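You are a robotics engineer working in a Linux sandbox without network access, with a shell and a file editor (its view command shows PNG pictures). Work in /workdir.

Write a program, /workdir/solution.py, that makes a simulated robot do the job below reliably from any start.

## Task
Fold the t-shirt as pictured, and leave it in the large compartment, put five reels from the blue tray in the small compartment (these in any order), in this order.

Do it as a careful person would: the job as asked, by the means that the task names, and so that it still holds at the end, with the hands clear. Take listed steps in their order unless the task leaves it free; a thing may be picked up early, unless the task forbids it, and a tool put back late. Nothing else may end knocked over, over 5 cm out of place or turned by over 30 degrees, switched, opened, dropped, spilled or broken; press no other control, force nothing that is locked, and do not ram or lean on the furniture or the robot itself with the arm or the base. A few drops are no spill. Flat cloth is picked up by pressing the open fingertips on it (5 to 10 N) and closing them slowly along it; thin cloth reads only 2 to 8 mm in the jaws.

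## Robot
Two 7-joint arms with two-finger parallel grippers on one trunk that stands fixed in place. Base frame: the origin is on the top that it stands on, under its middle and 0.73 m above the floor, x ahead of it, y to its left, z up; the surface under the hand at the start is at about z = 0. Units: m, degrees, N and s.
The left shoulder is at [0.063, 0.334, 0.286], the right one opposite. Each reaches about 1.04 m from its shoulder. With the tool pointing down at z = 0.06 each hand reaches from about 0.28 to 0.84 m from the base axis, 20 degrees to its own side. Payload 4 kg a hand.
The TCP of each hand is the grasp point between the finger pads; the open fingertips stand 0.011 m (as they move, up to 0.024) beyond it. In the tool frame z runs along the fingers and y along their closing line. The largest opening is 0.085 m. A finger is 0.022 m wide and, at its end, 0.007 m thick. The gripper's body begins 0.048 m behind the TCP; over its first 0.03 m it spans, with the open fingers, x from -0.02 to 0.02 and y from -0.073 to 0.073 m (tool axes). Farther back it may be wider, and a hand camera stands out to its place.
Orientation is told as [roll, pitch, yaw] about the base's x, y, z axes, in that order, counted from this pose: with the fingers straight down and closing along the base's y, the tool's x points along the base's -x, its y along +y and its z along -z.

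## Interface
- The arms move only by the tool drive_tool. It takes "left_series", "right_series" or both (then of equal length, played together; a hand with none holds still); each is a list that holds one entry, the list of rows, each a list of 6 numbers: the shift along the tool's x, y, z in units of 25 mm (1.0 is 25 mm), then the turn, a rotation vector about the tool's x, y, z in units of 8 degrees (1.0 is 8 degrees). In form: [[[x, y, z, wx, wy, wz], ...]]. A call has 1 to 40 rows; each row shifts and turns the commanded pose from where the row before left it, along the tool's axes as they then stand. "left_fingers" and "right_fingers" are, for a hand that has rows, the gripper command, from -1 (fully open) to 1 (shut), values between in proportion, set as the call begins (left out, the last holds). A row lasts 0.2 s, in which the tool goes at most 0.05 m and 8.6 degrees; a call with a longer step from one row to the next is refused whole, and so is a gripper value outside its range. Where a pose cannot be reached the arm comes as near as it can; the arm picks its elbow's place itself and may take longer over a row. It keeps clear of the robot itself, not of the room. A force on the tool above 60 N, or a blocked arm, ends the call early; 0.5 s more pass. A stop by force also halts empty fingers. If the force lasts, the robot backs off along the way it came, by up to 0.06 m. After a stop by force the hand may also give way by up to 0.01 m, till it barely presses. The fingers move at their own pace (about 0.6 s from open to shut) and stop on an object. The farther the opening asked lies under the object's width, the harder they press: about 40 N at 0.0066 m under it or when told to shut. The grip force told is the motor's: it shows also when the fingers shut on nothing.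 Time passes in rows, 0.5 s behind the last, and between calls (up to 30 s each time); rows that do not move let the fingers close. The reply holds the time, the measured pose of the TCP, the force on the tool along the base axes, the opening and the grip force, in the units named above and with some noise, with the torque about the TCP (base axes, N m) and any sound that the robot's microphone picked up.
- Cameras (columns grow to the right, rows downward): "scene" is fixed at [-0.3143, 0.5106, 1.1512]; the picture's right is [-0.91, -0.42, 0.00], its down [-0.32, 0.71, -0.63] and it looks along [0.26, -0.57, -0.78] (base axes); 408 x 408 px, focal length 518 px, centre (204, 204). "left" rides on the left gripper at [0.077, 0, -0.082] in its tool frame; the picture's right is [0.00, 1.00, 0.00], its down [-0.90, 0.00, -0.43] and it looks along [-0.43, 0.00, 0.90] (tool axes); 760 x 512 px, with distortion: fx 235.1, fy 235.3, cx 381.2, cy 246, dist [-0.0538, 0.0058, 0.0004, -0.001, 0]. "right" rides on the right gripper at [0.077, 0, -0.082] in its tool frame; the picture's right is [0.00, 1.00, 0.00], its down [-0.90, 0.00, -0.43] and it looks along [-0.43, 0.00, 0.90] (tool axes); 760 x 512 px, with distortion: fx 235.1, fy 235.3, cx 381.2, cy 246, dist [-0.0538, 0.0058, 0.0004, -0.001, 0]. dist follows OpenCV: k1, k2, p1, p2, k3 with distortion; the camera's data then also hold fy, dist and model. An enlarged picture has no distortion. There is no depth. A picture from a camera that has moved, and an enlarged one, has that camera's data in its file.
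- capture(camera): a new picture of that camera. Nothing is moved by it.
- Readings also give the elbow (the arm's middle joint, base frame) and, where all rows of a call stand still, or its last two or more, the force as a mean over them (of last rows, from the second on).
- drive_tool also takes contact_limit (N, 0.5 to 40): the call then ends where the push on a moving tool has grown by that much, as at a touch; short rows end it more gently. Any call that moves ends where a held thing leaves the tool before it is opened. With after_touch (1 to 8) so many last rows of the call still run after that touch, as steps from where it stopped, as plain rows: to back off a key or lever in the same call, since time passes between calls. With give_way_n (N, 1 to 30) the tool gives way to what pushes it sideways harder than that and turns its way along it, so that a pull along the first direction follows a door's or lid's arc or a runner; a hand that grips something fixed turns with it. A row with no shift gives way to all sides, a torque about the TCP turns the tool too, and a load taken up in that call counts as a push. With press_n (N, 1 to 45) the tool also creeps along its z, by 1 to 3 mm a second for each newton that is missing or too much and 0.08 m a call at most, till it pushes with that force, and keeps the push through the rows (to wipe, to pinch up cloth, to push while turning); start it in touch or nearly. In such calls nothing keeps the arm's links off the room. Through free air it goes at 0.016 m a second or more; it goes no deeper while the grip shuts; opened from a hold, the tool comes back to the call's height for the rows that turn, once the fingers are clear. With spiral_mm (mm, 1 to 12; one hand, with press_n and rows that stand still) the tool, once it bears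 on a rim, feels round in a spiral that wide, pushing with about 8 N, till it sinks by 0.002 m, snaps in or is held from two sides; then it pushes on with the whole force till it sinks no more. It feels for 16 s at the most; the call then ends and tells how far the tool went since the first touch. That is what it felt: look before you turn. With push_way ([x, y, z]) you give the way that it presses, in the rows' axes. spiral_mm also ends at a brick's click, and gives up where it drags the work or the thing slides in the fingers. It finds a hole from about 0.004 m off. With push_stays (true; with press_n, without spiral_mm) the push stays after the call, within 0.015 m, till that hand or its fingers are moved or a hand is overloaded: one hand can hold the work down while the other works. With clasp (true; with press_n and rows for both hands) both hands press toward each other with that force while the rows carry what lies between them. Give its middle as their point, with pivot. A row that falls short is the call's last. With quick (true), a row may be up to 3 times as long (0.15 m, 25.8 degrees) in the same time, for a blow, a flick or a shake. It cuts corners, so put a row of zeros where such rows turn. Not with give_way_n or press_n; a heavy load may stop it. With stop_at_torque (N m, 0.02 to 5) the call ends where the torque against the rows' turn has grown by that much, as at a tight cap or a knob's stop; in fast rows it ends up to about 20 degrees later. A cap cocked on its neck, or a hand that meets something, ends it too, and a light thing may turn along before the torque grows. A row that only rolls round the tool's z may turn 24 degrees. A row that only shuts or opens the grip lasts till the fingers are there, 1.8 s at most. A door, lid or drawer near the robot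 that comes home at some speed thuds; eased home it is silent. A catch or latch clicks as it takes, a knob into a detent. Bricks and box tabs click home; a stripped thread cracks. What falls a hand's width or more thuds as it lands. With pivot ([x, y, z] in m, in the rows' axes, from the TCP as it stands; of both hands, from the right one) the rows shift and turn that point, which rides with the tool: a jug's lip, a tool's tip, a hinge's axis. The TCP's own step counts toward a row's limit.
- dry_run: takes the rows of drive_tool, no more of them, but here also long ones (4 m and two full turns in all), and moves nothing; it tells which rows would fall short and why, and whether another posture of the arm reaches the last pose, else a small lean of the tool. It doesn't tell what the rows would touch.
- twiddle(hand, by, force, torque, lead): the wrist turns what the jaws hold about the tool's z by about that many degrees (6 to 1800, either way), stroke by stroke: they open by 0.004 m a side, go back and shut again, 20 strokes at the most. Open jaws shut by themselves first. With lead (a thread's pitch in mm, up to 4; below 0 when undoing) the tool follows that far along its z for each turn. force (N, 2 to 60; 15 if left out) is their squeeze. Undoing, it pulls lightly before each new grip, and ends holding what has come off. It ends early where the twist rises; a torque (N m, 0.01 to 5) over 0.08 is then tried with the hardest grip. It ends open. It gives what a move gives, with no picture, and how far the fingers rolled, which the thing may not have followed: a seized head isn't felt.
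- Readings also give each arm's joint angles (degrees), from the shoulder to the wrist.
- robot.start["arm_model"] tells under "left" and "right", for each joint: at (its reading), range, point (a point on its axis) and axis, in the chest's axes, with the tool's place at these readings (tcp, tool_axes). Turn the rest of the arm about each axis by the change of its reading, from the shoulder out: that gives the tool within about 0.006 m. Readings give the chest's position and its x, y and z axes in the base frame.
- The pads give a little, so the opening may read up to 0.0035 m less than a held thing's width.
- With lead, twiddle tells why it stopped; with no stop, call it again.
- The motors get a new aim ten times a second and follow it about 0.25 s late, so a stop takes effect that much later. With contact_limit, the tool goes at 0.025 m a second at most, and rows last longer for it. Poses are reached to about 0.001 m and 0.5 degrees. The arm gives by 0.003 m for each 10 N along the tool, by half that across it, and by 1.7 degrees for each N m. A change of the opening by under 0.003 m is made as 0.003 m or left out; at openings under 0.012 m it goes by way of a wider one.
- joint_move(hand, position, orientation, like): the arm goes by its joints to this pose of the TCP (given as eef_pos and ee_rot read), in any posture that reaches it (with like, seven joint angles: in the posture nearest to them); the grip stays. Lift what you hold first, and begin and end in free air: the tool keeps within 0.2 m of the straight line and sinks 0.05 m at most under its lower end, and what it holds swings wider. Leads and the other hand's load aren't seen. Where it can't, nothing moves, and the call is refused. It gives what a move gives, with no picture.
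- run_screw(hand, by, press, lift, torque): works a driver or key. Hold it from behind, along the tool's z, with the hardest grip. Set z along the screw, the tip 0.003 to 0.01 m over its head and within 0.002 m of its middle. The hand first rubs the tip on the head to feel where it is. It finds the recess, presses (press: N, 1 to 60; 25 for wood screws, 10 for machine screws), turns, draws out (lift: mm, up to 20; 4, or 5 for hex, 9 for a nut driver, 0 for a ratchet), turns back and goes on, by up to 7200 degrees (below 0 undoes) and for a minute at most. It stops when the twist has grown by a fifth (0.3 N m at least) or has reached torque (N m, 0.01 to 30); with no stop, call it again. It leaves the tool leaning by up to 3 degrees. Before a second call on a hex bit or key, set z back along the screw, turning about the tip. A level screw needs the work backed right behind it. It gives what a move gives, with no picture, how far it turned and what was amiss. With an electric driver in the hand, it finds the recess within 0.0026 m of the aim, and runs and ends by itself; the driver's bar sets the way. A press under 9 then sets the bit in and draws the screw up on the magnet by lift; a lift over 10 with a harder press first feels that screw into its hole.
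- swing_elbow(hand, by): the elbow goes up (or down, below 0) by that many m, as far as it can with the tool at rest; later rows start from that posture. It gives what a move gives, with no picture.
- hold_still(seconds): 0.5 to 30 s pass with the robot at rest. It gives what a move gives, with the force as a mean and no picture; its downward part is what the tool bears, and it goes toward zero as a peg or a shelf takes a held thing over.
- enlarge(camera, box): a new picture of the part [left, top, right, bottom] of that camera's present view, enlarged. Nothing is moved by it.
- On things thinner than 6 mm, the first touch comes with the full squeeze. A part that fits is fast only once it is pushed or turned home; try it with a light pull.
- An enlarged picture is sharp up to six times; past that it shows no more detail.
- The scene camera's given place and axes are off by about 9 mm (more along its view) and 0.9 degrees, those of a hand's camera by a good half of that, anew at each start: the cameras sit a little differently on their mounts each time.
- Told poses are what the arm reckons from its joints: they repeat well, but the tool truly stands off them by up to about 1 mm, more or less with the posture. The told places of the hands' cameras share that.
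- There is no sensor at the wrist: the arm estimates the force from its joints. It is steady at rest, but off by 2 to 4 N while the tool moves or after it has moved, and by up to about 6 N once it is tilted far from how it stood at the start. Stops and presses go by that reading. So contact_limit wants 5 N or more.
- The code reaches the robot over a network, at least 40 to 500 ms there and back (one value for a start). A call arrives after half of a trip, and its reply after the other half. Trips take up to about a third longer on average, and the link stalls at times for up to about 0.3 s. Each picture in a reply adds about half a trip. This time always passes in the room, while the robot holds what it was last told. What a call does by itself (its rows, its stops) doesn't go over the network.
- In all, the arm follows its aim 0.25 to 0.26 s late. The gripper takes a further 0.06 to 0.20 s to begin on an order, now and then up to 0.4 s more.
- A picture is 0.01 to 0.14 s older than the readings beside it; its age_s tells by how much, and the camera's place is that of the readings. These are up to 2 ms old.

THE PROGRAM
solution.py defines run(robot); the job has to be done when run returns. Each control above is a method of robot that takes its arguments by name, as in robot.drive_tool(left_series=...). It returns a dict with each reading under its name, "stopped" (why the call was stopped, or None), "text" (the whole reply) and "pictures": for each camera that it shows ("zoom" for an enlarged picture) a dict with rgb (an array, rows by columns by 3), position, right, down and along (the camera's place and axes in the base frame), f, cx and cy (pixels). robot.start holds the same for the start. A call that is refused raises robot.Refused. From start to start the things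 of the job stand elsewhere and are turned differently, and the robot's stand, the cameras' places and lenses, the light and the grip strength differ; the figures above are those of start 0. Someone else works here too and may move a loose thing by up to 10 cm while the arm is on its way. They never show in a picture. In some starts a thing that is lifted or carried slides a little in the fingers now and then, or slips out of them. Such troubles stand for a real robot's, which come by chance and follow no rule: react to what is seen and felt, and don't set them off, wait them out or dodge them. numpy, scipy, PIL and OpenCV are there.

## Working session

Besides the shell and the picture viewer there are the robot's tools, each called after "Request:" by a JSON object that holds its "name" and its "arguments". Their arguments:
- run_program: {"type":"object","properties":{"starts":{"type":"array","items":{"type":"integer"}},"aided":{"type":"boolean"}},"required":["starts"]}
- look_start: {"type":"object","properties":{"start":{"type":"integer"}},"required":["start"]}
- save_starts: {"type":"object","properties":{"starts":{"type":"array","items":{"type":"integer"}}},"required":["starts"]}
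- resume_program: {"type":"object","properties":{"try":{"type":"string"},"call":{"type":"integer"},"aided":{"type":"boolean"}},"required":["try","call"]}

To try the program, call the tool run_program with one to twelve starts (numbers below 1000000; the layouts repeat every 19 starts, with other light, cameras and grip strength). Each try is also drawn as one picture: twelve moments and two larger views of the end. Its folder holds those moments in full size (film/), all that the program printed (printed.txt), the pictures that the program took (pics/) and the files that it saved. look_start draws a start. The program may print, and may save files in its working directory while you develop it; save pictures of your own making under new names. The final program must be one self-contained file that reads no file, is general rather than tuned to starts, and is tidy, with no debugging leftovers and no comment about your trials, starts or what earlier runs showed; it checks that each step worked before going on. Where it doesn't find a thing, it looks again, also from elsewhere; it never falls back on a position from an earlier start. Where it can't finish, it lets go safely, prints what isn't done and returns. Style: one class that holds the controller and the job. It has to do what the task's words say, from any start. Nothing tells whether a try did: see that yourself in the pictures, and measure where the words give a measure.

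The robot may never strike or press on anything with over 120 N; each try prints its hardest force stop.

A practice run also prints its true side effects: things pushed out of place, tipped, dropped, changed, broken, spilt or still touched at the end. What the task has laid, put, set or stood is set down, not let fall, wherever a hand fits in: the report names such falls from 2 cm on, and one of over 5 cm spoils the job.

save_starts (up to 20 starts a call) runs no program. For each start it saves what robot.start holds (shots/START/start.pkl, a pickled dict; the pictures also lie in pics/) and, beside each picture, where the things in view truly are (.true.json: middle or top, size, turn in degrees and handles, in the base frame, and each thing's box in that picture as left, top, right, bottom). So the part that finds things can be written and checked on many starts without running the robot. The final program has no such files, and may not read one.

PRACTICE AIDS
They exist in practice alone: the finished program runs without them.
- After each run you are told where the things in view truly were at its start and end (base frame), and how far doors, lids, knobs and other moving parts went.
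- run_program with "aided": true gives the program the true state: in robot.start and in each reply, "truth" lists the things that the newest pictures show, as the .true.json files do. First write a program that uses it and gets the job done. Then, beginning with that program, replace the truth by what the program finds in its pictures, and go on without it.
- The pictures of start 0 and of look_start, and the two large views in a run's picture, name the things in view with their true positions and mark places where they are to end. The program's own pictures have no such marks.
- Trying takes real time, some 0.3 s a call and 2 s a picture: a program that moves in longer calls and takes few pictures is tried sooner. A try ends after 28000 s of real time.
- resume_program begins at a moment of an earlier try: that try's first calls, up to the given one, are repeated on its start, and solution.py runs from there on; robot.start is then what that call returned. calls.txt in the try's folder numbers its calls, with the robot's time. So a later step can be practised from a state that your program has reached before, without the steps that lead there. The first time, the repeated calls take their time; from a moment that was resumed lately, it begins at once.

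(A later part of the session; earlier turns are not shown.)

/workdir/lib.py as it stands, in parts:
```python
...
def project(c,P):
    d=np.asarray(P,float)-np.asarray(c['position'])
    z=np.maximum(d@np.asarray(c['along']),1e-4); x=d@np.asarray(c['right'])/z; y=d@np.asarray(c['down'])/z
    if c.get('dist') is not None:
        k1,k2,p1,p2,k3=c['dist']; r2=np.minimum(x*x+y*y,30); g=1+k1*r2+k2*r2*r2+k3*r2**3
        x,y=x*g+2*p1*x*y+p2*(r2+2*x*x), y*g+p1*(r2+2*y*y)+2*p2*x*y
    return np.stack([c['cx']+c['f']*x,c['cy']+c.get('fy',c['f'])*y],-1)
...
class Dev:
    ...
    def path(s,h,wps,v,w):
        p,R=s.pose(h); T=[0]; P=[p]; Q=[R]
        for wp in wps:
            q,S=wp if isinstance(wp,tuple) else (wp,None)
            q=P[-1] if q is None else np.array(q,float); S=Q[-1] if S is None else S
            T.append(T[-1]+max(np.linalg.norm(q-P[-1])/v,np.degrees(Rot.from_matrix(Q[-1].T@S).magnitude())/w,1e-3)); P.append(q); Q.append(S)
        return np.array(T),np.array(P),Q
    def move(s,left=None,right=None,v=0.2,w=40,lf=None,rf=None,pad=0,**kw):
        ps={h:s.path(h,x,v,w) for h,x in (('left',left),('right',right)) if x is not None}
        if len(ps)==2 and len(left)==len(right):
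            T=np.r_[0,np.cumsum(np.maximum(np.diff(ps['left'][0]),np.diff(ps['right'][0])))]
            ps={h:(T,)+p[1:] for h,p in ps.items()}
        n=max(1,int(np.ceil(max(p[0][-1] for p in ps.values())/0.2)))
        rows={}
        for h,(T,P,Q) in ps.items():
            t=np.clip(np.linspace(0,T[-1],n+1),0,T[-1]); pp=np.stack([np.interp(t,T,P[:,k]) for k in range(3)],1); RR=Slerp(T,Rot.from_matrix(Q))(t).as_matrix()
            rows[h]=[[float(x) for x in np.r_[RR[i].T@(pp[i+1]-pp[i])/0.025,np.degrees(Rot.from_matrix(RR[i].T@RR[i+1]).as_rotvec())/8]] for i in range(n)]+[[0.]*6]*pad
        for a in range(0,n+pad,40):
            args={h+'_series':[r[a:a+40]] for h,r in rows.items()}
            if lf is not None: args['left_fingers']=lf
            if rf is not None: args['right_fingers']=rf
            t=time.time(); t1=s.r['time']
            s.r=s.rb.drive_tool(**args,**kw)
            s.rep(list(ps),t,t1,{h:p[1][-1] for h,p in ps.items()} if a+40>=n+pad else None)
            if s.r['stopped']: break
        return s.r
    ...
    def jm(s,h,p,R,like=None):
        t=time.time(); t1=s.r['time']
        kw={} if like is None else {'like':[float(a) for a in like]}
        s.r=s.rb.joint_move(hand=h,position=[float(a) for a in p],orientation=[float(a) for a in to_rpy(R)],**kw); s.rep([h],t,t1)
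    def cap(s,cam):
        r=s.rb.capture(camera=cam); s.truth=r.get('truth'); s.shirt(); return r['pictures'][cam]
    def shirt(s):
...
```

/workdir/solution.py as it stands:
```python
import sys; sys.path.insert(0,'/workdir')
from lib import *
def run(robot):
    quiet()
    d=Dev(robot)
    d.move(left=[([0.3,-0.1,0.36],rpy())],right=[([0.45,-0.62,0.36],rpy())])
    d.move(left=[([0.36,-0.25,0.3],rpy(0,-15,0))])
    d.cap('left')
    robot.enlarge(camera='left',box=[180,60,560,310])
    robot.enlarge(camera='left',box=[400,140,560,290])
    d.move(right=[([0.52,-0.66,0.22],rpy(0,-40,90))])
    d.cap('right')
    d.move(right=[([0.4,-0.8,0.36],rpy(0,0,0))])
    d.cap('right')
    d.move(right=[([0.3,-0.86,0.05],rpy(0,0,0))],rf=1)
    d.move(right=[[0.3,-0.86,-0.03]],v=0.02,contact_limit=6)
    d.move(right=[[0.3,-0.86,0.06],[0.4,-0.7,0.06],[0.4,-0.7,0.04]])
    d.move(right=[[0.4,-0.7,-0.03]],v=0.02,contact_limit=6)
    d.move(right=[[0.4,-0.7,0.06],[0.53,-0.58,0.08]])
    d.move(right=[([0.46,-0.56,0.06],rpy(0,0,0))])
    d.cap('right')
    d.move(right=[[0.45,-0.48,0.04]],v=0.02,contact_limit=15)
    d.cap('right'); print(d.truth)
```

View /workdir/w/o.png

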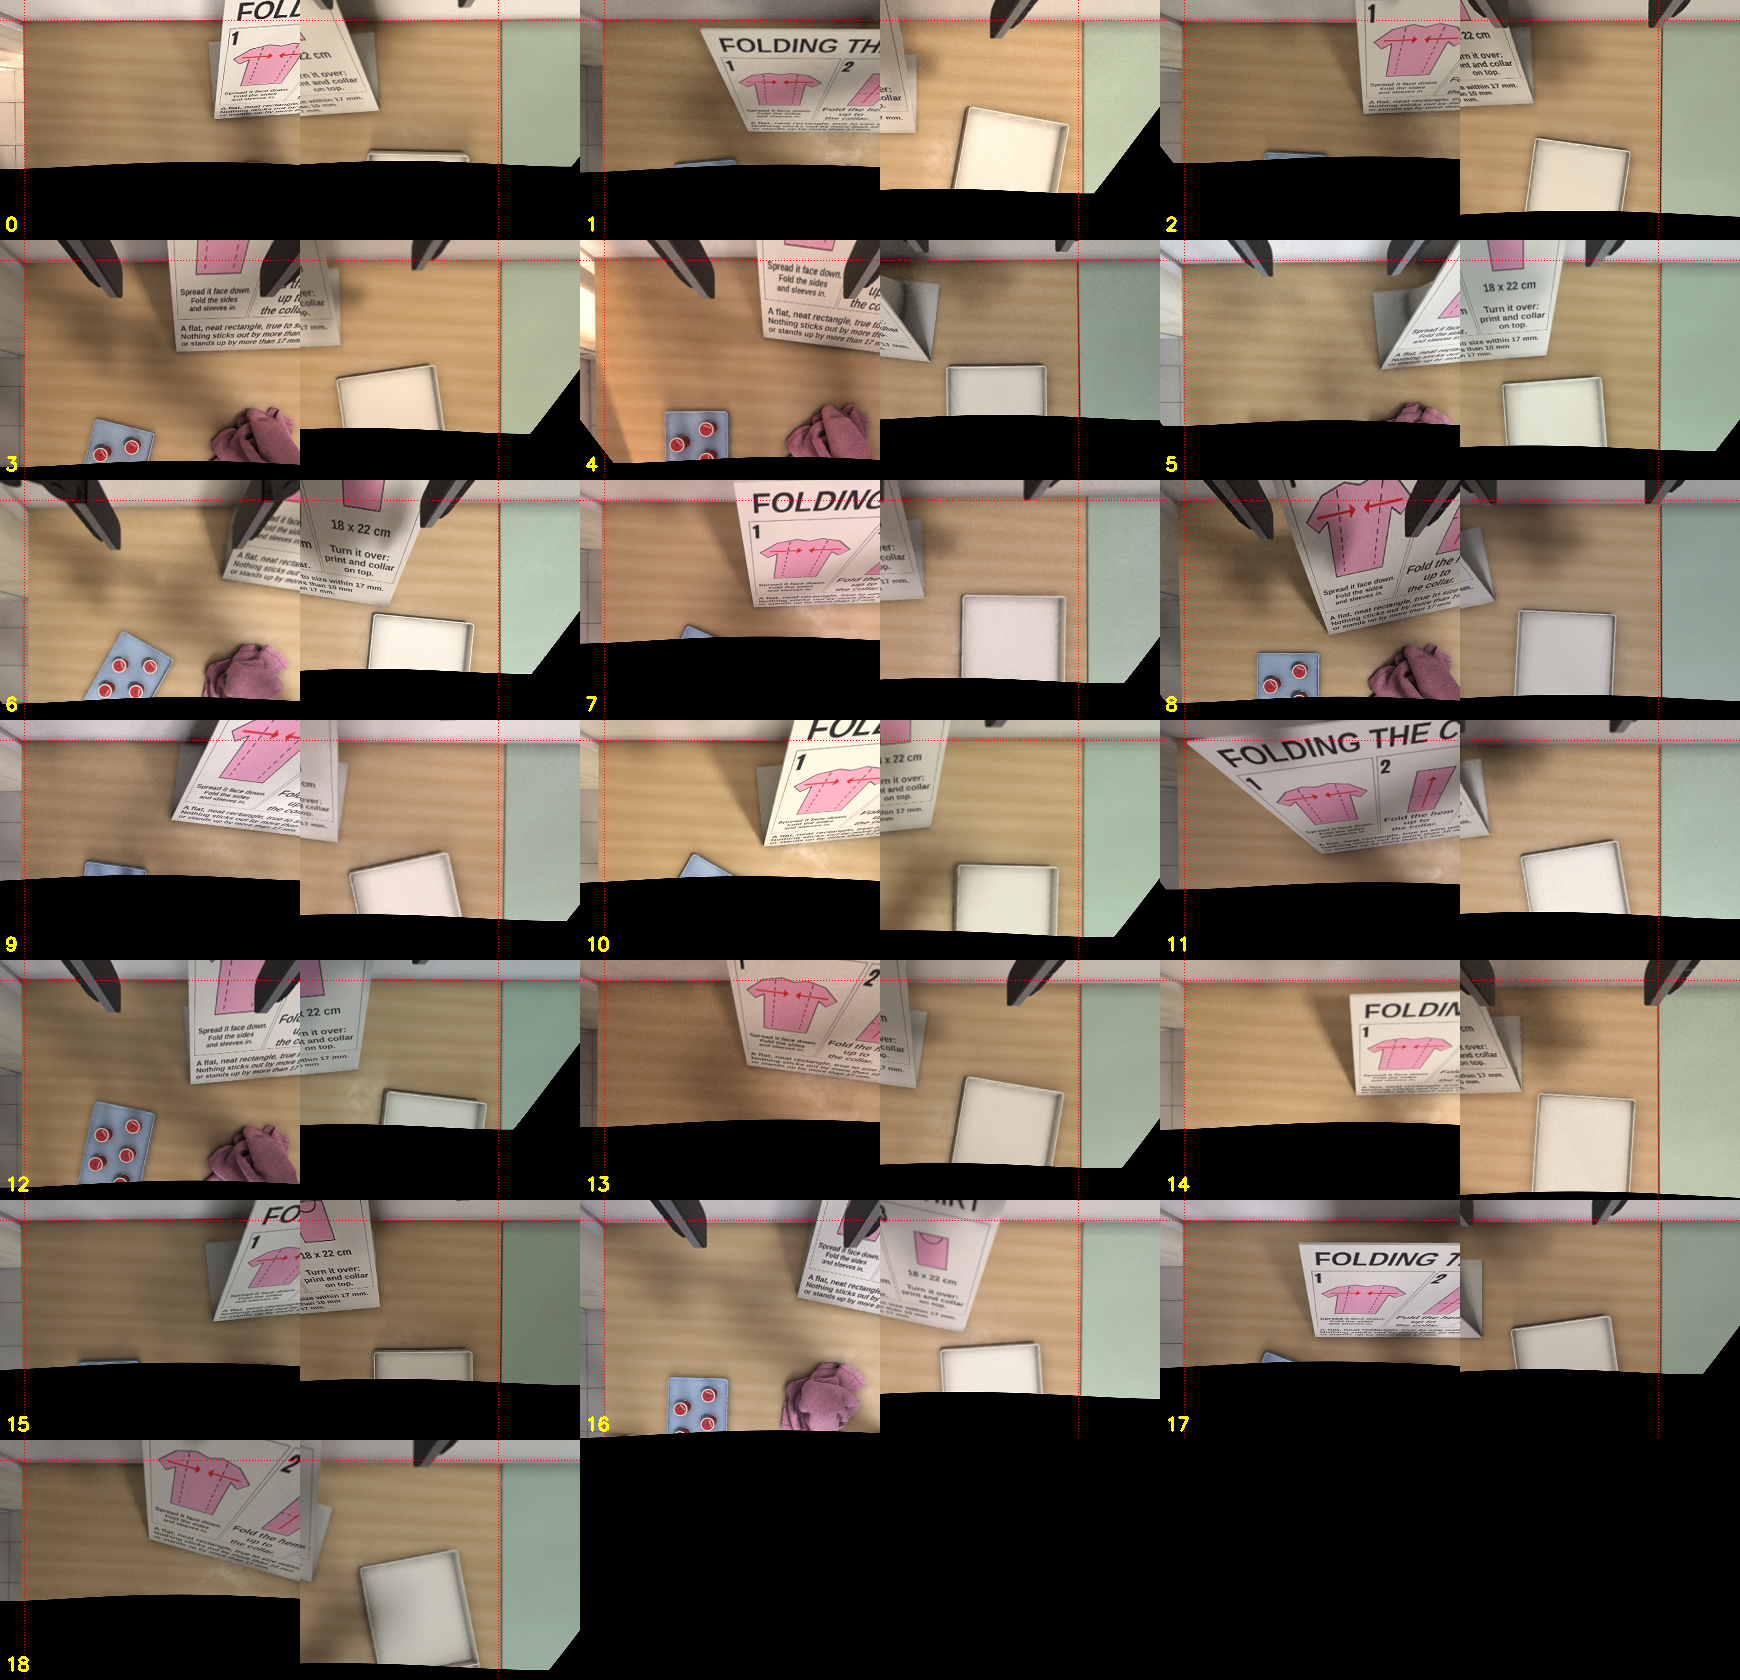

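```bash
cd /workdir; mkdir -p src; cat > src/00_head.py <<'EOF'
"""Spread and fold a t-shirt, lay it in the kit tray, then move five reels into the tray."""
import cv2
import numpy as np
from scipy import ndimage
from scipy.optimize import least_squares, minimize
from scipy.spatial.transform import Rotation

HANDS = ("left", "right")
SIDE = {"left": 1.0, "right": -1.0}
DOWN = np.diag([-1.0, 1.0, -1.0])   # tool axes with the fingers straight down
UP = np.array([0.0, 0.0, 1.0])
WRIST = 0.31                        # from the wrist joint to the TCP
OPEN = 0.085                        # largest opening of the jaws
WALL = 0.65                         # x of the wall behind the bench


class Failed(Exception):
    """A step did not work out."""


# ---------------------------------------------------------------- geometry

def unit(v):
    v = np.asarray(v, float)
    return v / max(np.linalg.norm(v), 1e-12)


def at(xy, z):
    return np.array([xy[0], xy[1], z], float)


def heading(degrees):
    return np.array([np.cos(np.radians(degrees)), np.sin(np.radians(degrees))])


def bearing(v):
    return float(np.degrees(np.arctan2(v[1], v[0])))


def left_of(v):
    return np.array([-v[1], v[0]], float)


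def turn(axis, degrees):
    """Rotation matrix about a unit axis."""
    x, y, z = axis
    k = np.array([[0, -z, y], [z, 0, -x], [-y, x, 0]])
    a = np.radians(degrees)
    return np.eye(3) + np.sin(a) * k + (1 - np.cos(a)) * k @ k


def rpy(roll=0.0, pitch=0.0, yaw=0.0):
    return Rotation.from_euler("xyz", [roll, pitch, yaw], degrees=True).as_matrix() @ DOWN


def tool(along, closing):
    """Tool axes from the way the fingers point and their closing line."""
    z = unit(along)
    y = np.asarray(closing, float)
    y = unit(y - z * (y @ z))
    return np.column_stack([np.cross(y, z), y, z])


def rotvec(matrix):
    return Rotation.from_matrix(matrix).as_rotvec()


def tip_length(gap):
    """How far the fingertips stand beyond the TCP at this opening."""
    return float(np.interp(gap, [0.0, 0.02, 0.043, 0.06, 0.075, OPEN],
                           [0.0243, 0.0238, 0.0217, 0.0187, 0.0148, 0.011]))


def project(cam, points):
    """Pixels of points given in the base frame."""
    d = np.asarray(points, float) - cam["position"]
    depth = np.maximum(d @ cam["along"], 1e-4)
    x, y = d @ cam["right"] / depth, d @ cam["down"] / depth
    if cam.get("dist") is not None:
        k1, k2, p1, p2, k3 = cam["dist"]
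        r2 = np.minimum(x * x + y * y, 9.0)
        g = 1 + r2 * (k1 + r2 * (k2 + r2 * k3))
        x, y = (x * g + 2 * p1 * x * y + p2 * (r2 + 2 * x * x),
                y * g + p1 * (r2 + 2 * y * y) + 2 * p2 * x * y)
    return np.stack([cam["cx"] + cam["f"] * x, cam["cy"] + cam.get("fy", cam["f"]) * y], -1)


def rays(cam, pixels):
    """Lines of sight of pixels, in the base frame."""
    pixels = np.asarray(pixels, float)
    x0 = (pixels[..., 0] - cam["cx"]) / cam["f"]
    y0 = (pixels[..., 1] - cam["cy"]) / cam.get("fy", cam["f"])
    x, y = x0, y0
    if cam.get("dist") is not None:
        k1, k2, p1, p2, k3 = cam["dist"]
        for _ in range(10):
            r2 = x * x + y * y
            g = 1 + r2 * (k1 + r2 * (k2 + r2 * k3))
            x, y = ((x0 - 2 * p1 * x * y - p2 * (r2 + 2 * x * x)) / g,
                    (y0 - p1 * (r2 + 2 * y * y) - 2 * p2 * x * y) / g)
    return x[..., None] * cam["right"] + y[..., None] * cam["down"] + cam["along"]


def on_plane(cam, pixels, z=0.0):
    d = rays(cam, pixels)
    return cam["position"] + d * ((z - cam["position"][2]) / d[..., 2])[..., None]

EOF
cat > src/50_motion.py <<'EOF'

class Packer:
    """The controller and the job."""

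    def __init__(self, robot):
        self.robot = robot
        self.state = robot.start
        self.models = robot.start["arm_model"]
        self.chest = np.array(robot.start["chest position"])
        self.setup()

    # ------------------------------------------------------------ arm model

    def pose(self, hand):
        return np.array(self.state[hand + "_eef_pos"]), rpy(*self.state[hand + "_ee_rot"])

    def gap(self, hand):
        return self.state[hand + "_finger_gap"]

    def base(self, hand):
        return np.array(self.models[hand]["point"][0][:2]) + self.chest[:2]

    def forward(self, hand, joints):
        """TCP, tool axes, and the points and axes of the joints."""
        model = self.models[hand]
        rot, shift = np.eye(3), self.chest.copy()
        points, axes = [], []
        for point, axis, zero, angle in zip(model["point"], model["axis"], model["at"], joints):
            points.append(rot @ point + shift)
            axes.append(rot @ axis)
            rot = rot @ turn(axis, angle - zero)
            shift = points[-1] - rot @ point
        return (rot @ model["tcp"] + shift, rot @ np.transpose(model["tool_axes"]),
                np.array(points), np.array(axes))

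    def shortfall(self, hand, poses):
        """How far (m) the arm would stay off the worst of these poses, taken in turn."""
        joints = np.array(self.state[hand + "_joint angles"], float)
        low, high = np.transpose(self.models[hand]["range"]) + [[2.0], [-2.0]]
        worst = 0.0
        for position, rot in poses:
            for _ in range(6):
                tcp, axes, points, hinges = self.forward(hand, joints)
                error = np.r_[position - tcp, 0.3 * rotvec(rot @ axes.T)]
                if np.linalg.norm(error) < 0.002:
                    break
                jac = np.vstack([np.cross(hinges, tcp - points).T, 0.3 * hinges.T])
                inverse = jac.T @ np.linalg.inv(jac @ jac.T + 3e-4 * np.eye(6))
                elbow_up = np.eye(7)[2] * np.radians(-0.15 * joints[2])
                step = inverse @ error + (np.eye(7) - inverse @ jac) @ elbow_up
                joints = np.clip(joints + np.clip(np.degrees(step), -25, 25), low, high)
            worst = max(worst, np.linalg.norm(error))
        return worst

    # ------------------------------------------------------------ motion

    @staticmethod
    def between(start, end, long_way=False):
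        """A function 0..1 -> pose from start to end, with the length and the angle of that way."""
        (p0, r0), (p1, r1) = start, end
        axis = np.cross(r0[:, 2], r1[:, 2])
        lean = np.degrees(np.arctan2(np.linalg.norm(axis), r0[:, 2] @ r1[:, 2]))
        axis = unit(axis)
        rest = (turn(axis, lean) @ r0).T @ r1
        spin = np.degrees(np.arctan2(rest[1, 0], rest[0, 0]))
        if long_way:
            spin -= np.copysign(360, spin)

        def pose(t):
            return p0 + t * (p1 - p0), turn(axis, t * lean) @ r0 @ turn(UP, t * spin)
        return pose, np.linalg.norm(p1 - p0), np.hypot(lean, spin)

    def best_way(self, hand, position, rot, either=True, via=()):
        """The waypoint for a pose with the least turn that the wrist allows, and its shortfall."""
        start = self.pose(hand)
        before = []
        for point in via:
            before.append((np.asarray(point, float), start[1]))
        start = before[-1] if before else start
        position = np.asarray(position, float)
        options = [(position, r, long_way) for long_way in (False, True)
                   for r in ([rot, rot @ turn(UP, 180)] if either else [rot])]
        ways = [self.between(start, option[:2], option[2]) for option in options]
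        best = None
        for index in np.argsort([way[2] for way in ways]):
            pose, length, angle = ways[index]
            steps = int(max(length / 0.08, angle / 20)) + 1
            short = self.shortfall(hand, before + [pose(t) for t in np.linspace(0, 1, steps + 1)[1:]])
            if best is None or short < best[1] - 0.01:
                best = options[index], short
            if short < 0.006:
                break
        return best

    def call(self, name, **arguments):
        try:
            self.state = getattr(self.robot, name)(**arguments)
        except self.robot.Refused as refusal:
            raise Failed(f"{name} was refused: {refusal}")
        return self.state

    def drive(self, paths, speed=0.2, spin=40.0, gaps=None, rest=0, **options):
        """Take the hands through their waypoints together. Returns why it stopped early, or None.

        A waypoint is a position, or (position, tool axes), or (position, tool axes, long way round).
        """
        legs = {}
        for hand, waypoints in paths.items():
            last, legs[hand] = self.pose(hand), []
            for waypoint in waypoints:
                if not isinstance(waypoint, tuple):
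                    waypoint = (waypoint, last[1])
                end = (np.asarray(waypoint[0], float), waypoint[1])
                legs[hand].append(self.between(last, end, *waypoint[2:]))
                last = end
        times = {hand: np.array([max(length / speed, angle / spin, 1e-3) for _, length, angle in leg])
                 for hand, leg in legs.items()}
        if len({len(t) for t in times.values()}) == 1:
            times = dict.fromkeys(times, np.max(list(times.values()), axis=0))
        count = int(np.ceil(max(t.sum() for t in times.values()) / 0.2))
        rows = {}
        for hand, leg in legs.items():
            ends = np.r_[0, np.cumsum(times[hand])]
            marks = np.interp(np.linspace(0, ends[-1], count + 1), ends, np.arange(len(ends)))
            poses = [leg[i][0](m - i) for m in marks for i in [min(int(m), len(leg) - 1)]]
            rows[hand] = [np.r_[r0.T @ (p1 - p0) / 0.025, np.degrees(rotvec(r0.T @ r1)) / 8].tolist()
                          for (p0, r0), (p1, r1) in zip(poses, poses[1:])] + [[0.0] * 6] * rest
        if speed > 0.24 or spin > 42:
            options["quick"] = True
        for hand, gap in (gaps or {}).items():
            options[hand + "_fingers"] = self.finger_command(gap)
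        for first in range(0, count + rest, 40):
            series = {hand + "_series": [r[first:first + 40]] for hand, r in rows.items()}
            if self.call("drive_tool", **series, **options)["stopped"]:
                return self.state["stopped"]
        return None

    @staticmethod
    def finger_command(gap):
        return float(np.clip(1 - 2 * gap / OPEN, -1, 1))

    def jaws(self, gaps, rows=1, **options):
        """Set the openings with the arms at rest."""
        for hand, gap in gaps.items():
            options[hand + "_series"] = [[[0.0] * 6] * rows]
            options[hand + "_fingers"] = self.finger_command(gap)
        self.call("drive_tool", **options)

EOF
cat > dev.py <<'EOF'
import sys,os,time,glob,pickle,json
import numpy as np, cv2
def build(root='/workdir/src'):
    return ''.join(open(f).read() for f in sorted(glob.glob(root+'/*.py')))
exec(compile(build(),'built','exec'),globals())
def save(p,im): cv2.imwrite(p,np.ascontiguousarray(im[...,::-1] if im.ndim==3 else im))
def load(p):
    c=json.load(open(p.replace('.png','.json')))
    for k in('position','right','down','along'): c[k]=np.array(c[k])
    c['rgb']=cv2.imread(p)[...,::-1].copy(); return c
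def ortho(c,x0=-0.1,x1=0.7,y0=-0.8,y1=0.45,res=0.002,z=0):
    X,Y=np.meshgrid(np.arange(x1,x0,-res),np.arange(y1,y0,-res),indexing='ij')
    uv=project(c,np.stack([X,Y,np.full_like(X,z)],-1)).astype(np.float32)
    return cv2.remap(c['rgb'],uv[...,0],uv[...,1],cv2.INTER_CUBIC)
def grid(im,x1=0.7,y1=0.45,res=0.002,step=0.1):
    im=im.copy()
    for k in np.arange(-2,2,step):
        r=int(round((x1-k)/res)); c=int(round((y1-k)/res))
        if 0<=r<im.shape[0]: im[r,::6]=(0,0,255); cv2.putText(im,f'{k:.2f}',(2,r-2),0,0.35,(0,0,255),1)
        if 0<=c<im.shape[1]: im[::6,c]=(0,0,255); cv2.putText(im,f'{k:.2f}',(c+2,10),0,0.35,(0,0,255),1)
    return im
def stno():
    import re; return int(re.search(r'start(\d+)',os.getcwd()).group(1))
def truth0(name,st=None):
    st=stno() if st is None else st
    for c in('scene','left','right'):
        for t in json.load(open(f'/workdir/shots/{st%19}/pics/000_{c}.true.json'))['things']:
            if name in t['name']: return t
class Dev(Packer):
    def __init__(s,robot):
        s.logf=open('log.txt','w',buffering=1); s.n=0; s.t0=time.time(); s.truth=robot.start.get('truth'); s.ns=0
        for name in ('drive_tool','capture','enlarge','joint_move','hold_still','swing_elbow','dry_run'): pass
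        super().__init__(robot)
    if not hasattr(Packer,'setup'):
        def setup(s): pass
    def log(s,*a): print(*a,file=s.logf)
    def call(s,name,**k):
        t=time.time(); t1=s.state['time']; r=super().call(name,**k); s.n+=1
        hs=[h for h in HANDS if h+'_series' in k or k.get('hand')==h]
        for h in hs:
            s.log(f"#{s.n} [{r['time']:.1f} +{r['time']-t1:.1f} re{time.time()-t:.0f}] {h[0]} {np.round(r[h+'_eef_pos'],3).tolist()} {[int(round(a)) for a in r[h+'_ee_rot']]} F{r[h+'_wrist_force']} g{r[h+'_finger_gap']} {r[h+'_finger_force']:.0f} q{[int(a) for a in r[h+'_joint angles']]}".replace(', ',','), (r['stopped'] or '')[:60])
        ex=[l for l in r['text'].split('\n') if not l.startswith(('left','right','time','chest','stopped'))]
        if ex: s.log('   !!',ex)
        return r
    def cap(s,cam,box=None):
        r=s.robot.capture(camera=cam) if box is None else s.robot.enlarge(camera=cam,box=box); s.n+=1
        if r.get('truth') is not None: s.truth=r['truth']; s.shirt()
        return list(r['pictures'].values())[0]
    def shirt(s):
        for t in s.truth or []:
            if 'shirt' in t['name']: s.log(f'#{s.n}   shirt',str({k:v for k,v in t.items() if k not in('name','box','centre')}).replace(', ',',').replace("'",'')); return t
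    def snap(s,name,im):
        s.ns+=1; save(f'd{s.ns:02d}_{name}.png',im)
EOF
cat > exp1.py <<'EOF'
import sys; sys.path.insert(0,'/workdir')
from dev import *
class X(Dev):
    def leaf_pose(s,foot,yaw,up=0.10,beta=75):
        # foot: left front corner; yaw: bearing of the way from left to right
        w=at(heading(yaw),0); back=at(left_of(heading(yaw)),0)
        slope=back*np.sin(np.radians(27))+UP*np.cos(np.radians(27)); n=np.cross(w,slope)
        z=w*np.sin(np.radians(beta))-slope*np.cos(np.radians(beta))
        R=tool(z,n)
        if R[2,0]<0: R=R@turn(UP,180)
        return at(foot,0)+slope*up+w*0.005,R
    def park(s):
        t=truth0('leaflet'); yaw=t['yaw']; w=heading(yaw); foot=np.array(t['centre'][:2])-0.21*w-0.0955*left_of(w)
        p,R=s.leaf_pose(foot,yaw); pre=p-0.06*R[:,2]
        p0=s.pose('left')[0]; via=[at(p0,0.36)]
        wp,sh=s.best_way('left',at(pre,0.3)-[0.03,0,0],R,either=False,via=via); s.log('short',sh)
        s.drive({'left':via+[wp,pre],'right':[at(s.pose('right')[0],0.38),np.array([0.3,-0.62,0.38]),np.array([0.3,-0.62,0.38])]},gaps={'left':0.05})
        s.cap('left')
        s.drive({'left':[p]},speed=0.1); s.jaws({'left':0})
        a=s.leaf_pose([0.447,foot[1]-0.02],-90); b=s.leaf_pose([0.447,-0.46],-90)
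        s.drive({'left':[a,b]},speed=0.15,spin=20)
        s.jaws({'left':0.05}); s.drive({'left':[b[0]-0.06*b[1][:,2]]})
        s.cap('left'); s.log([t for t in s.truth if 'leaf' in t['name']])
    def top(s,h,name,y=-0.14):
        wp,sh=s.best_way(h,[0.36,y,0.4],rpy(0,8,0),either=False)
        s.drive({h:[wp]},speed=0.4,spin=80,gaps={h:OPEN})
        c=s.cap(h); s.snap(name,grid(ortho(c,0.05,0.7,-0.5,0.25,0.0012),0.7,0.25,0.0012)); return c
def run(robot):
    s=X(robot); st=stno(); s.park()
    t=truth0('shirt'); k=np.array(t['own_corners'][2]); u=unit(np.array(t['centre'][:2])-k[:2]); g=k[:2]+0.012*u
    wp,sh=s.best_way('left',at(g,0.2),rpy(),either=False,via=[at(s.pose('left')[0],0.2)])
    s.drive({'left':[at(s.pose('left')[0],0.2),wp,at(g,0.04)]},gaps={'left':0.04})
    s.drive({'left':[at(g,0.015)]},speed=0.025,contact_limit=6)
    s.jaws({'left':0},press_n=6)
    s.drive({'left':[at(g,0.2),(np.array([0.33,-0.12,0.4]),rpy(-20,0,0)),(np.array([0.33,-0.1,0.68]),rpy(-70,0,0))]},speed=0.23)
    s.cap('left'); c=np.array(s.shirt()['own_corners'])
    R=tool([0.15,1,-0.15],[1,0,0]); g=c[3]+[0,0,0.015]
    wp,sh=s.best_way('right',g-0.16*R[:,2],R); s.log('short',sh)
    s.drive({'right':[wp]},speed=0.4,spin=80); s.cap('right'); c=np.array(s.shirt()['own_corners']); g=c[3]+[0,0,0.012]
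    s.drive({'right':[g+0.0*R[:,2]]}); s.cap('right'); s.jaws({'right':0}); s.cap('right')
    wp,sh=s.best_way('right',[0.3,-0.31,0.45],tool([0,0.5,-0.87],[1,0,0]));s.log('short',sh)
    wl,sh=s.best_way('left',[0.3,0.07,0.45],rpy(-30,0,0),either=False)
    s.drive({'left':[wl],'right':[wp]}); s.cap('scene'); s.cap('left')
    s.drive({'left':[np.array([0.3,0.095,0.45])],'right':[np.array([0.3,-0.335,0.45])]},speed=0.03); s.cap('scene')
    s.drive({'left':[np.array([0.17,0.095,0.36]),np.array([0.22,0.095,0.26]),np.array([0.45,0.095,0.08]),np.array([0.54,0.095,0.035])],
             'right':[np.array([0.17,-0.335,0.36]),np.array([0.22,-0.335,0.26]),np.array([0.45,-0.335,0.08]),np.array([0.54,-0.335,0.035])]})
    s.jaws({'left':0.04,'right':0.04})
    s.drive({h:[s.pose(h)[0]+[-0.03,0.04*SIDE[h],0.08],np.array([0.4,-0.12+0.3*SIDE[h],0.35])] for h in HANDS})
    s.top('left','laid'); s.cap('left',[230,10,530,300])
EOF
cp exp1.py solution.py; python3 -c "import dev"
```

```text
(no output)
```

Request:
{"name": "run_program", "arguments": {"starts": [0,1,8,18], "aided": true}}

```text
start 0: the program ran to its end; ended at 54 s after 30 calls; force stops 1, the hardest at 60 N; side effects: none; picture: runs/007_start0/film.png
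truly, at the start (base frame, m): pink t-shirt middle [0.192, -0.151, 0.032], its own corners (two of the hem, then the upper outer ends) [[0.113, -0.155, 0.001], [0.185, -0.146, 0.001], [0.241, -0.249, 0.001], [0.137, -0.074, 0.001]], the middle of its top edge [0.276, -0.173, 0.005], 21% lying open; reel middle [0.089, 0.185, 0.015], turned 173.0 degrees; small compartment top [0.011, -0.583, 0.004], turned -92.0 degrees; reel middle [0.053, 0.12, 0.015], turned 148.0 degrees; reel middle [0.159, 0.183, 0.015], turned -137.0 degrees; reel middle [0.192, 0.116, 0.015], turned -112.0 degrees; reel middle [0.122, 0.118, 0.015], turned -162.0 degrees; folding leaflet middle [0.509, -0.284, 0.133], turned -86.0 degrees; kit tray middle [0.148, -0.587, 0.011], turned -92.0 degrees
truly, at the end (base frame, m): large compartment top [0.187, -0.588, 0.004], turned -92.0 degrees; pink t-shirt middle [0.439, -0.131, 0.006], its own corners (two of the hem, then the upper outer ends) [[0.242, -0.292, 0.008], [0.239, 0.023, 0.002], [0.526, 0.075, 0.02], [0.496, -0.346, 0.007]], the middle of its top edge [0.443, -0.121, 0.006], 71% lying open; reel middle [0.089, 0.185, 0.015], turned 173.0 degrees; small compartment top [0.011, -0.583, 0.004], turned -92.0 degrees; reel middle [0.053, 0.12, 0.015], turned 148.0 degrees; reel middle [0.159, 0.183, 0.015], turned -137.0 degrees; reel middle [0.192, 0.116, 0.015], turned -112.0 degrees; reel middle [0.122, 0.118, 0.015], turned -162.0 degrees; folding leaflet middle [0.548, -0.669, 0.133], turned -92.0 degrees

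start 1: the program ran to its end; ended at 61 s after 30 calls; force stops 0; side effects: none; picture: runs/007_start1/film.png
truly, at the start (base frame, m): large compartment top [0.274, -0.602, 0.004], turned -100.0 degrees; pink t-shirt middle [0.186, -0.169, 0.032], its own corners (two of the hem, then the upper outer ends) [[0.265, -0.164, 0.001], [0.193, -0.174, 0.001], [0.137, -0.071, 0.001], [0.241, -0.246, 0.001]], the middle of its top edge [0.102, -0.147, 0.005], 20% lying open; reel middle [0.122, 0.09, 0.015], turned 155.0 degrees; small compartment top [0.101, -0.57, 0.004], turned -100.0 degrees; reel middle [0.22, 0.165, 0.015], turned -130.0 degrees; reel middle [0.151, 0.158, 0.015], turned -180.0 degrees; reel middle [0.26, 0.102, 0.015], turned -105.0 degrees; reel middle [0.191, 0.096, 0.015], turned -155.0 degrees; folding leaflet middle [0.467, -0.177, 0.133], turned -90.0 degrees; kit tray middle [0.236, -0.595, 0.011], turned -100.0 degrees
truly, at the end (base frame, m): large compartment top [0.274, -0.602, 0.004], turned -100.0 degrees; pink t-shirt middle [0.473, -0.151, 0.01], its own corners (two of the hem, then the upper outer ends) [[0.498, -0.376, 0.003], [0.451, -0.214, 0.001], [0.527, 0.086, 0.013], [0.3, -0.284, 0.007]], the middle of its top edge [0.371, -0.029, 0.002], 56% lying open; reel middle [0.122, 0.09, 0.015], turned 155.0 degrees; small compartment top [0.101, -0.57, 0.004], turned -100.0 degrees; reel middle [0.22, 0.165, 0.015], turned -130.0 degrees; reel middle [0.151, 0.158, 0.015], turned -180.0 degrees; reel middle [0.26, 0.102, 0.015], turned -105.0 degrees; reel middle [0.191, 0.096, 0.015], turned -155.0 degrees; folding leaflet middle [0.554, -0.697, 0.133], turned -90.0 degrees; kit tray middle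 [0.236, -0.595, 0.011], turned -100.0 degrees; blue tray middle [0.188, 0.129, 0.005], turned -85.0 degrees

start 8: the program ran to its end; ended at 67 s after 30 calls; force stops 1, the hardest at 60 N; side effects: none; picture: runs/007_start8/film.png
truly, at the start (base frame, m): large compartment top [0.233, -0.558, 0.004], turned -93.0 degrees; pink t-shirt middle [0.186, -0.169, 0.032], its own corners (two of the hem, then the upper outer ends) [[0.265, -0.165, 0.001], [0.193, -0.174, 0.001], [0.137, -0.071, 0.001], [0.241, -0.246, 0.001]], the middle of its top edge [0.102, -0.147, 0.005], 20% lying open; reel middle [0.091, 0.098, 0.015], turned 149.0 degrees; small compartment top [0.057, -0.549, 0.004], turned -93.0 degrees; reel middle [0.23, 0.095, 0.015], turned -111.0 degrees; reel middle [0.127, 0.163, 0.015], turned 174.0 degrees; reel middle [0.196, 0.162, 0.015], turned -136.0 degrees; reel middle [0.16, 0.096, 0.015], turned -161.0 degrees; folding leaflet middle [0.45, -0.158, 0.133], turned -78.0 degrees; blue tray middle [0.161, 0.129, 0.005], turned -91.0 degrees; kit tray middle [0.194, -0.556, 0.011], turned -93.0 degrees
truly, at the end (base frame, m): large compartment top [0.233, -0.558, 0.004], turned -93.0 degrees; pink t-shirt middle [0.323, 0.076, 0.025], its own corners (two of the hem, then the upper outer ends) [[0.297, 0.006, 0.002], [0.247, 0.137, 0.04], [0.487, 0.092, 0.024], [0.253, 0.068, 0.005]], the middle of its top edge [0.317, 0.049, 0.02], 24% lying open; reel middle [0.091, 0.098, 0.015], turned 149.0 degrees; small compartment top [0.057, -0.549, 0.004], turned -93.0 degrees; reel middle [0.234, 0.095, 0.015], turned -113.0 degrees; reel middle [0.127, 0.163, 0.015], turned 174.0 degrees; reel middle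 [0.196, 0.162, 0.015], turned -136.0 degrees; reel middle [0.16, 0.096, 0.015], turned -161.0 degrees; folding leaflet middle [0.544, -0.67, 0.133], turned -91.0 degrees; kit tray middle [0.194, -0.556, 0.011], turned -93.0 degrees

start 18: the program ran to its end; ended at 65 s after 30 calls; force stops 0; side effects: kit tray was pushed out of place; picture: runs/007_start18/film.png
truly, at the start (base frame, m): large compartment top [0.267, -0.583, 0.004], turned -79.0 degrees; pink t-shirt middle [0.192, -0.151, 0.032], its own corners (two of the hem, then the upper outer ends) [[0.113, -0.155, 0.001], [0.185, -0.146, 0.001], [0.241, -0.249, 0.001], [0.137, -0.074, 0.001]], the middle of its top edge [0.276, -0.173, 0.005], 21% lying open; reel middle [0.222, 0.189, 0.015], turned -126.0 degrees; small compartment top [0.094, -0.617, 0.004], turned -79.0 degrees; reel middle [0.266, 0.129, 0.015], turned -101.0 degrees; reel middle [0.154, 0.179, 0.015], turned -176.0 degrees; reel middle [0.198, 0.119, 0.015], turned -151.0 degrees; reel middle [0.129, 0.108, 0.015], turned 159.0 degrees; folding leaflet middle [0.496, -0.149, 0.133], turned -105.0 degrees; kit tray middle [0.228, -0.591, 0.011], turned -79.0 degrees
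truly, at the end (base frame, m): large compartment top [0.171, -0.532, 0.004], turned -74.0 degrees; pink t-shirt middle [0.432, -0.108, 0.006], its own corners (two of the hem, then the upper outer ends) [[0.23, -0.259, 0.004], [0.243, 0.059, 0.002], [0.522, 0.098, 0.015], [0.512, -0.34, 0.009]], the middle of its top edge [0.424, -0.116, 0.006], 72% lying open; reel middle [0.222, 0.189, 0.015], turned -126.0 degrees; small compartment top [0.002, -0.581, 0.004], turned -74.0 degrees; reel middle [0.266, 0.129, 0.015], turned -101.0 degrees; reel middle [0.154, 0.179, 0.015], turned -176.0 degrees; reel middle [0.198, 0.119, 0.015], turned -151.0 degrees; reel middle [0.129, 0.108, 0.015], turned 159.0 degrees; folding leaflet middle [0.449, -0.601, 0.145], turned -133.0 degrees
```

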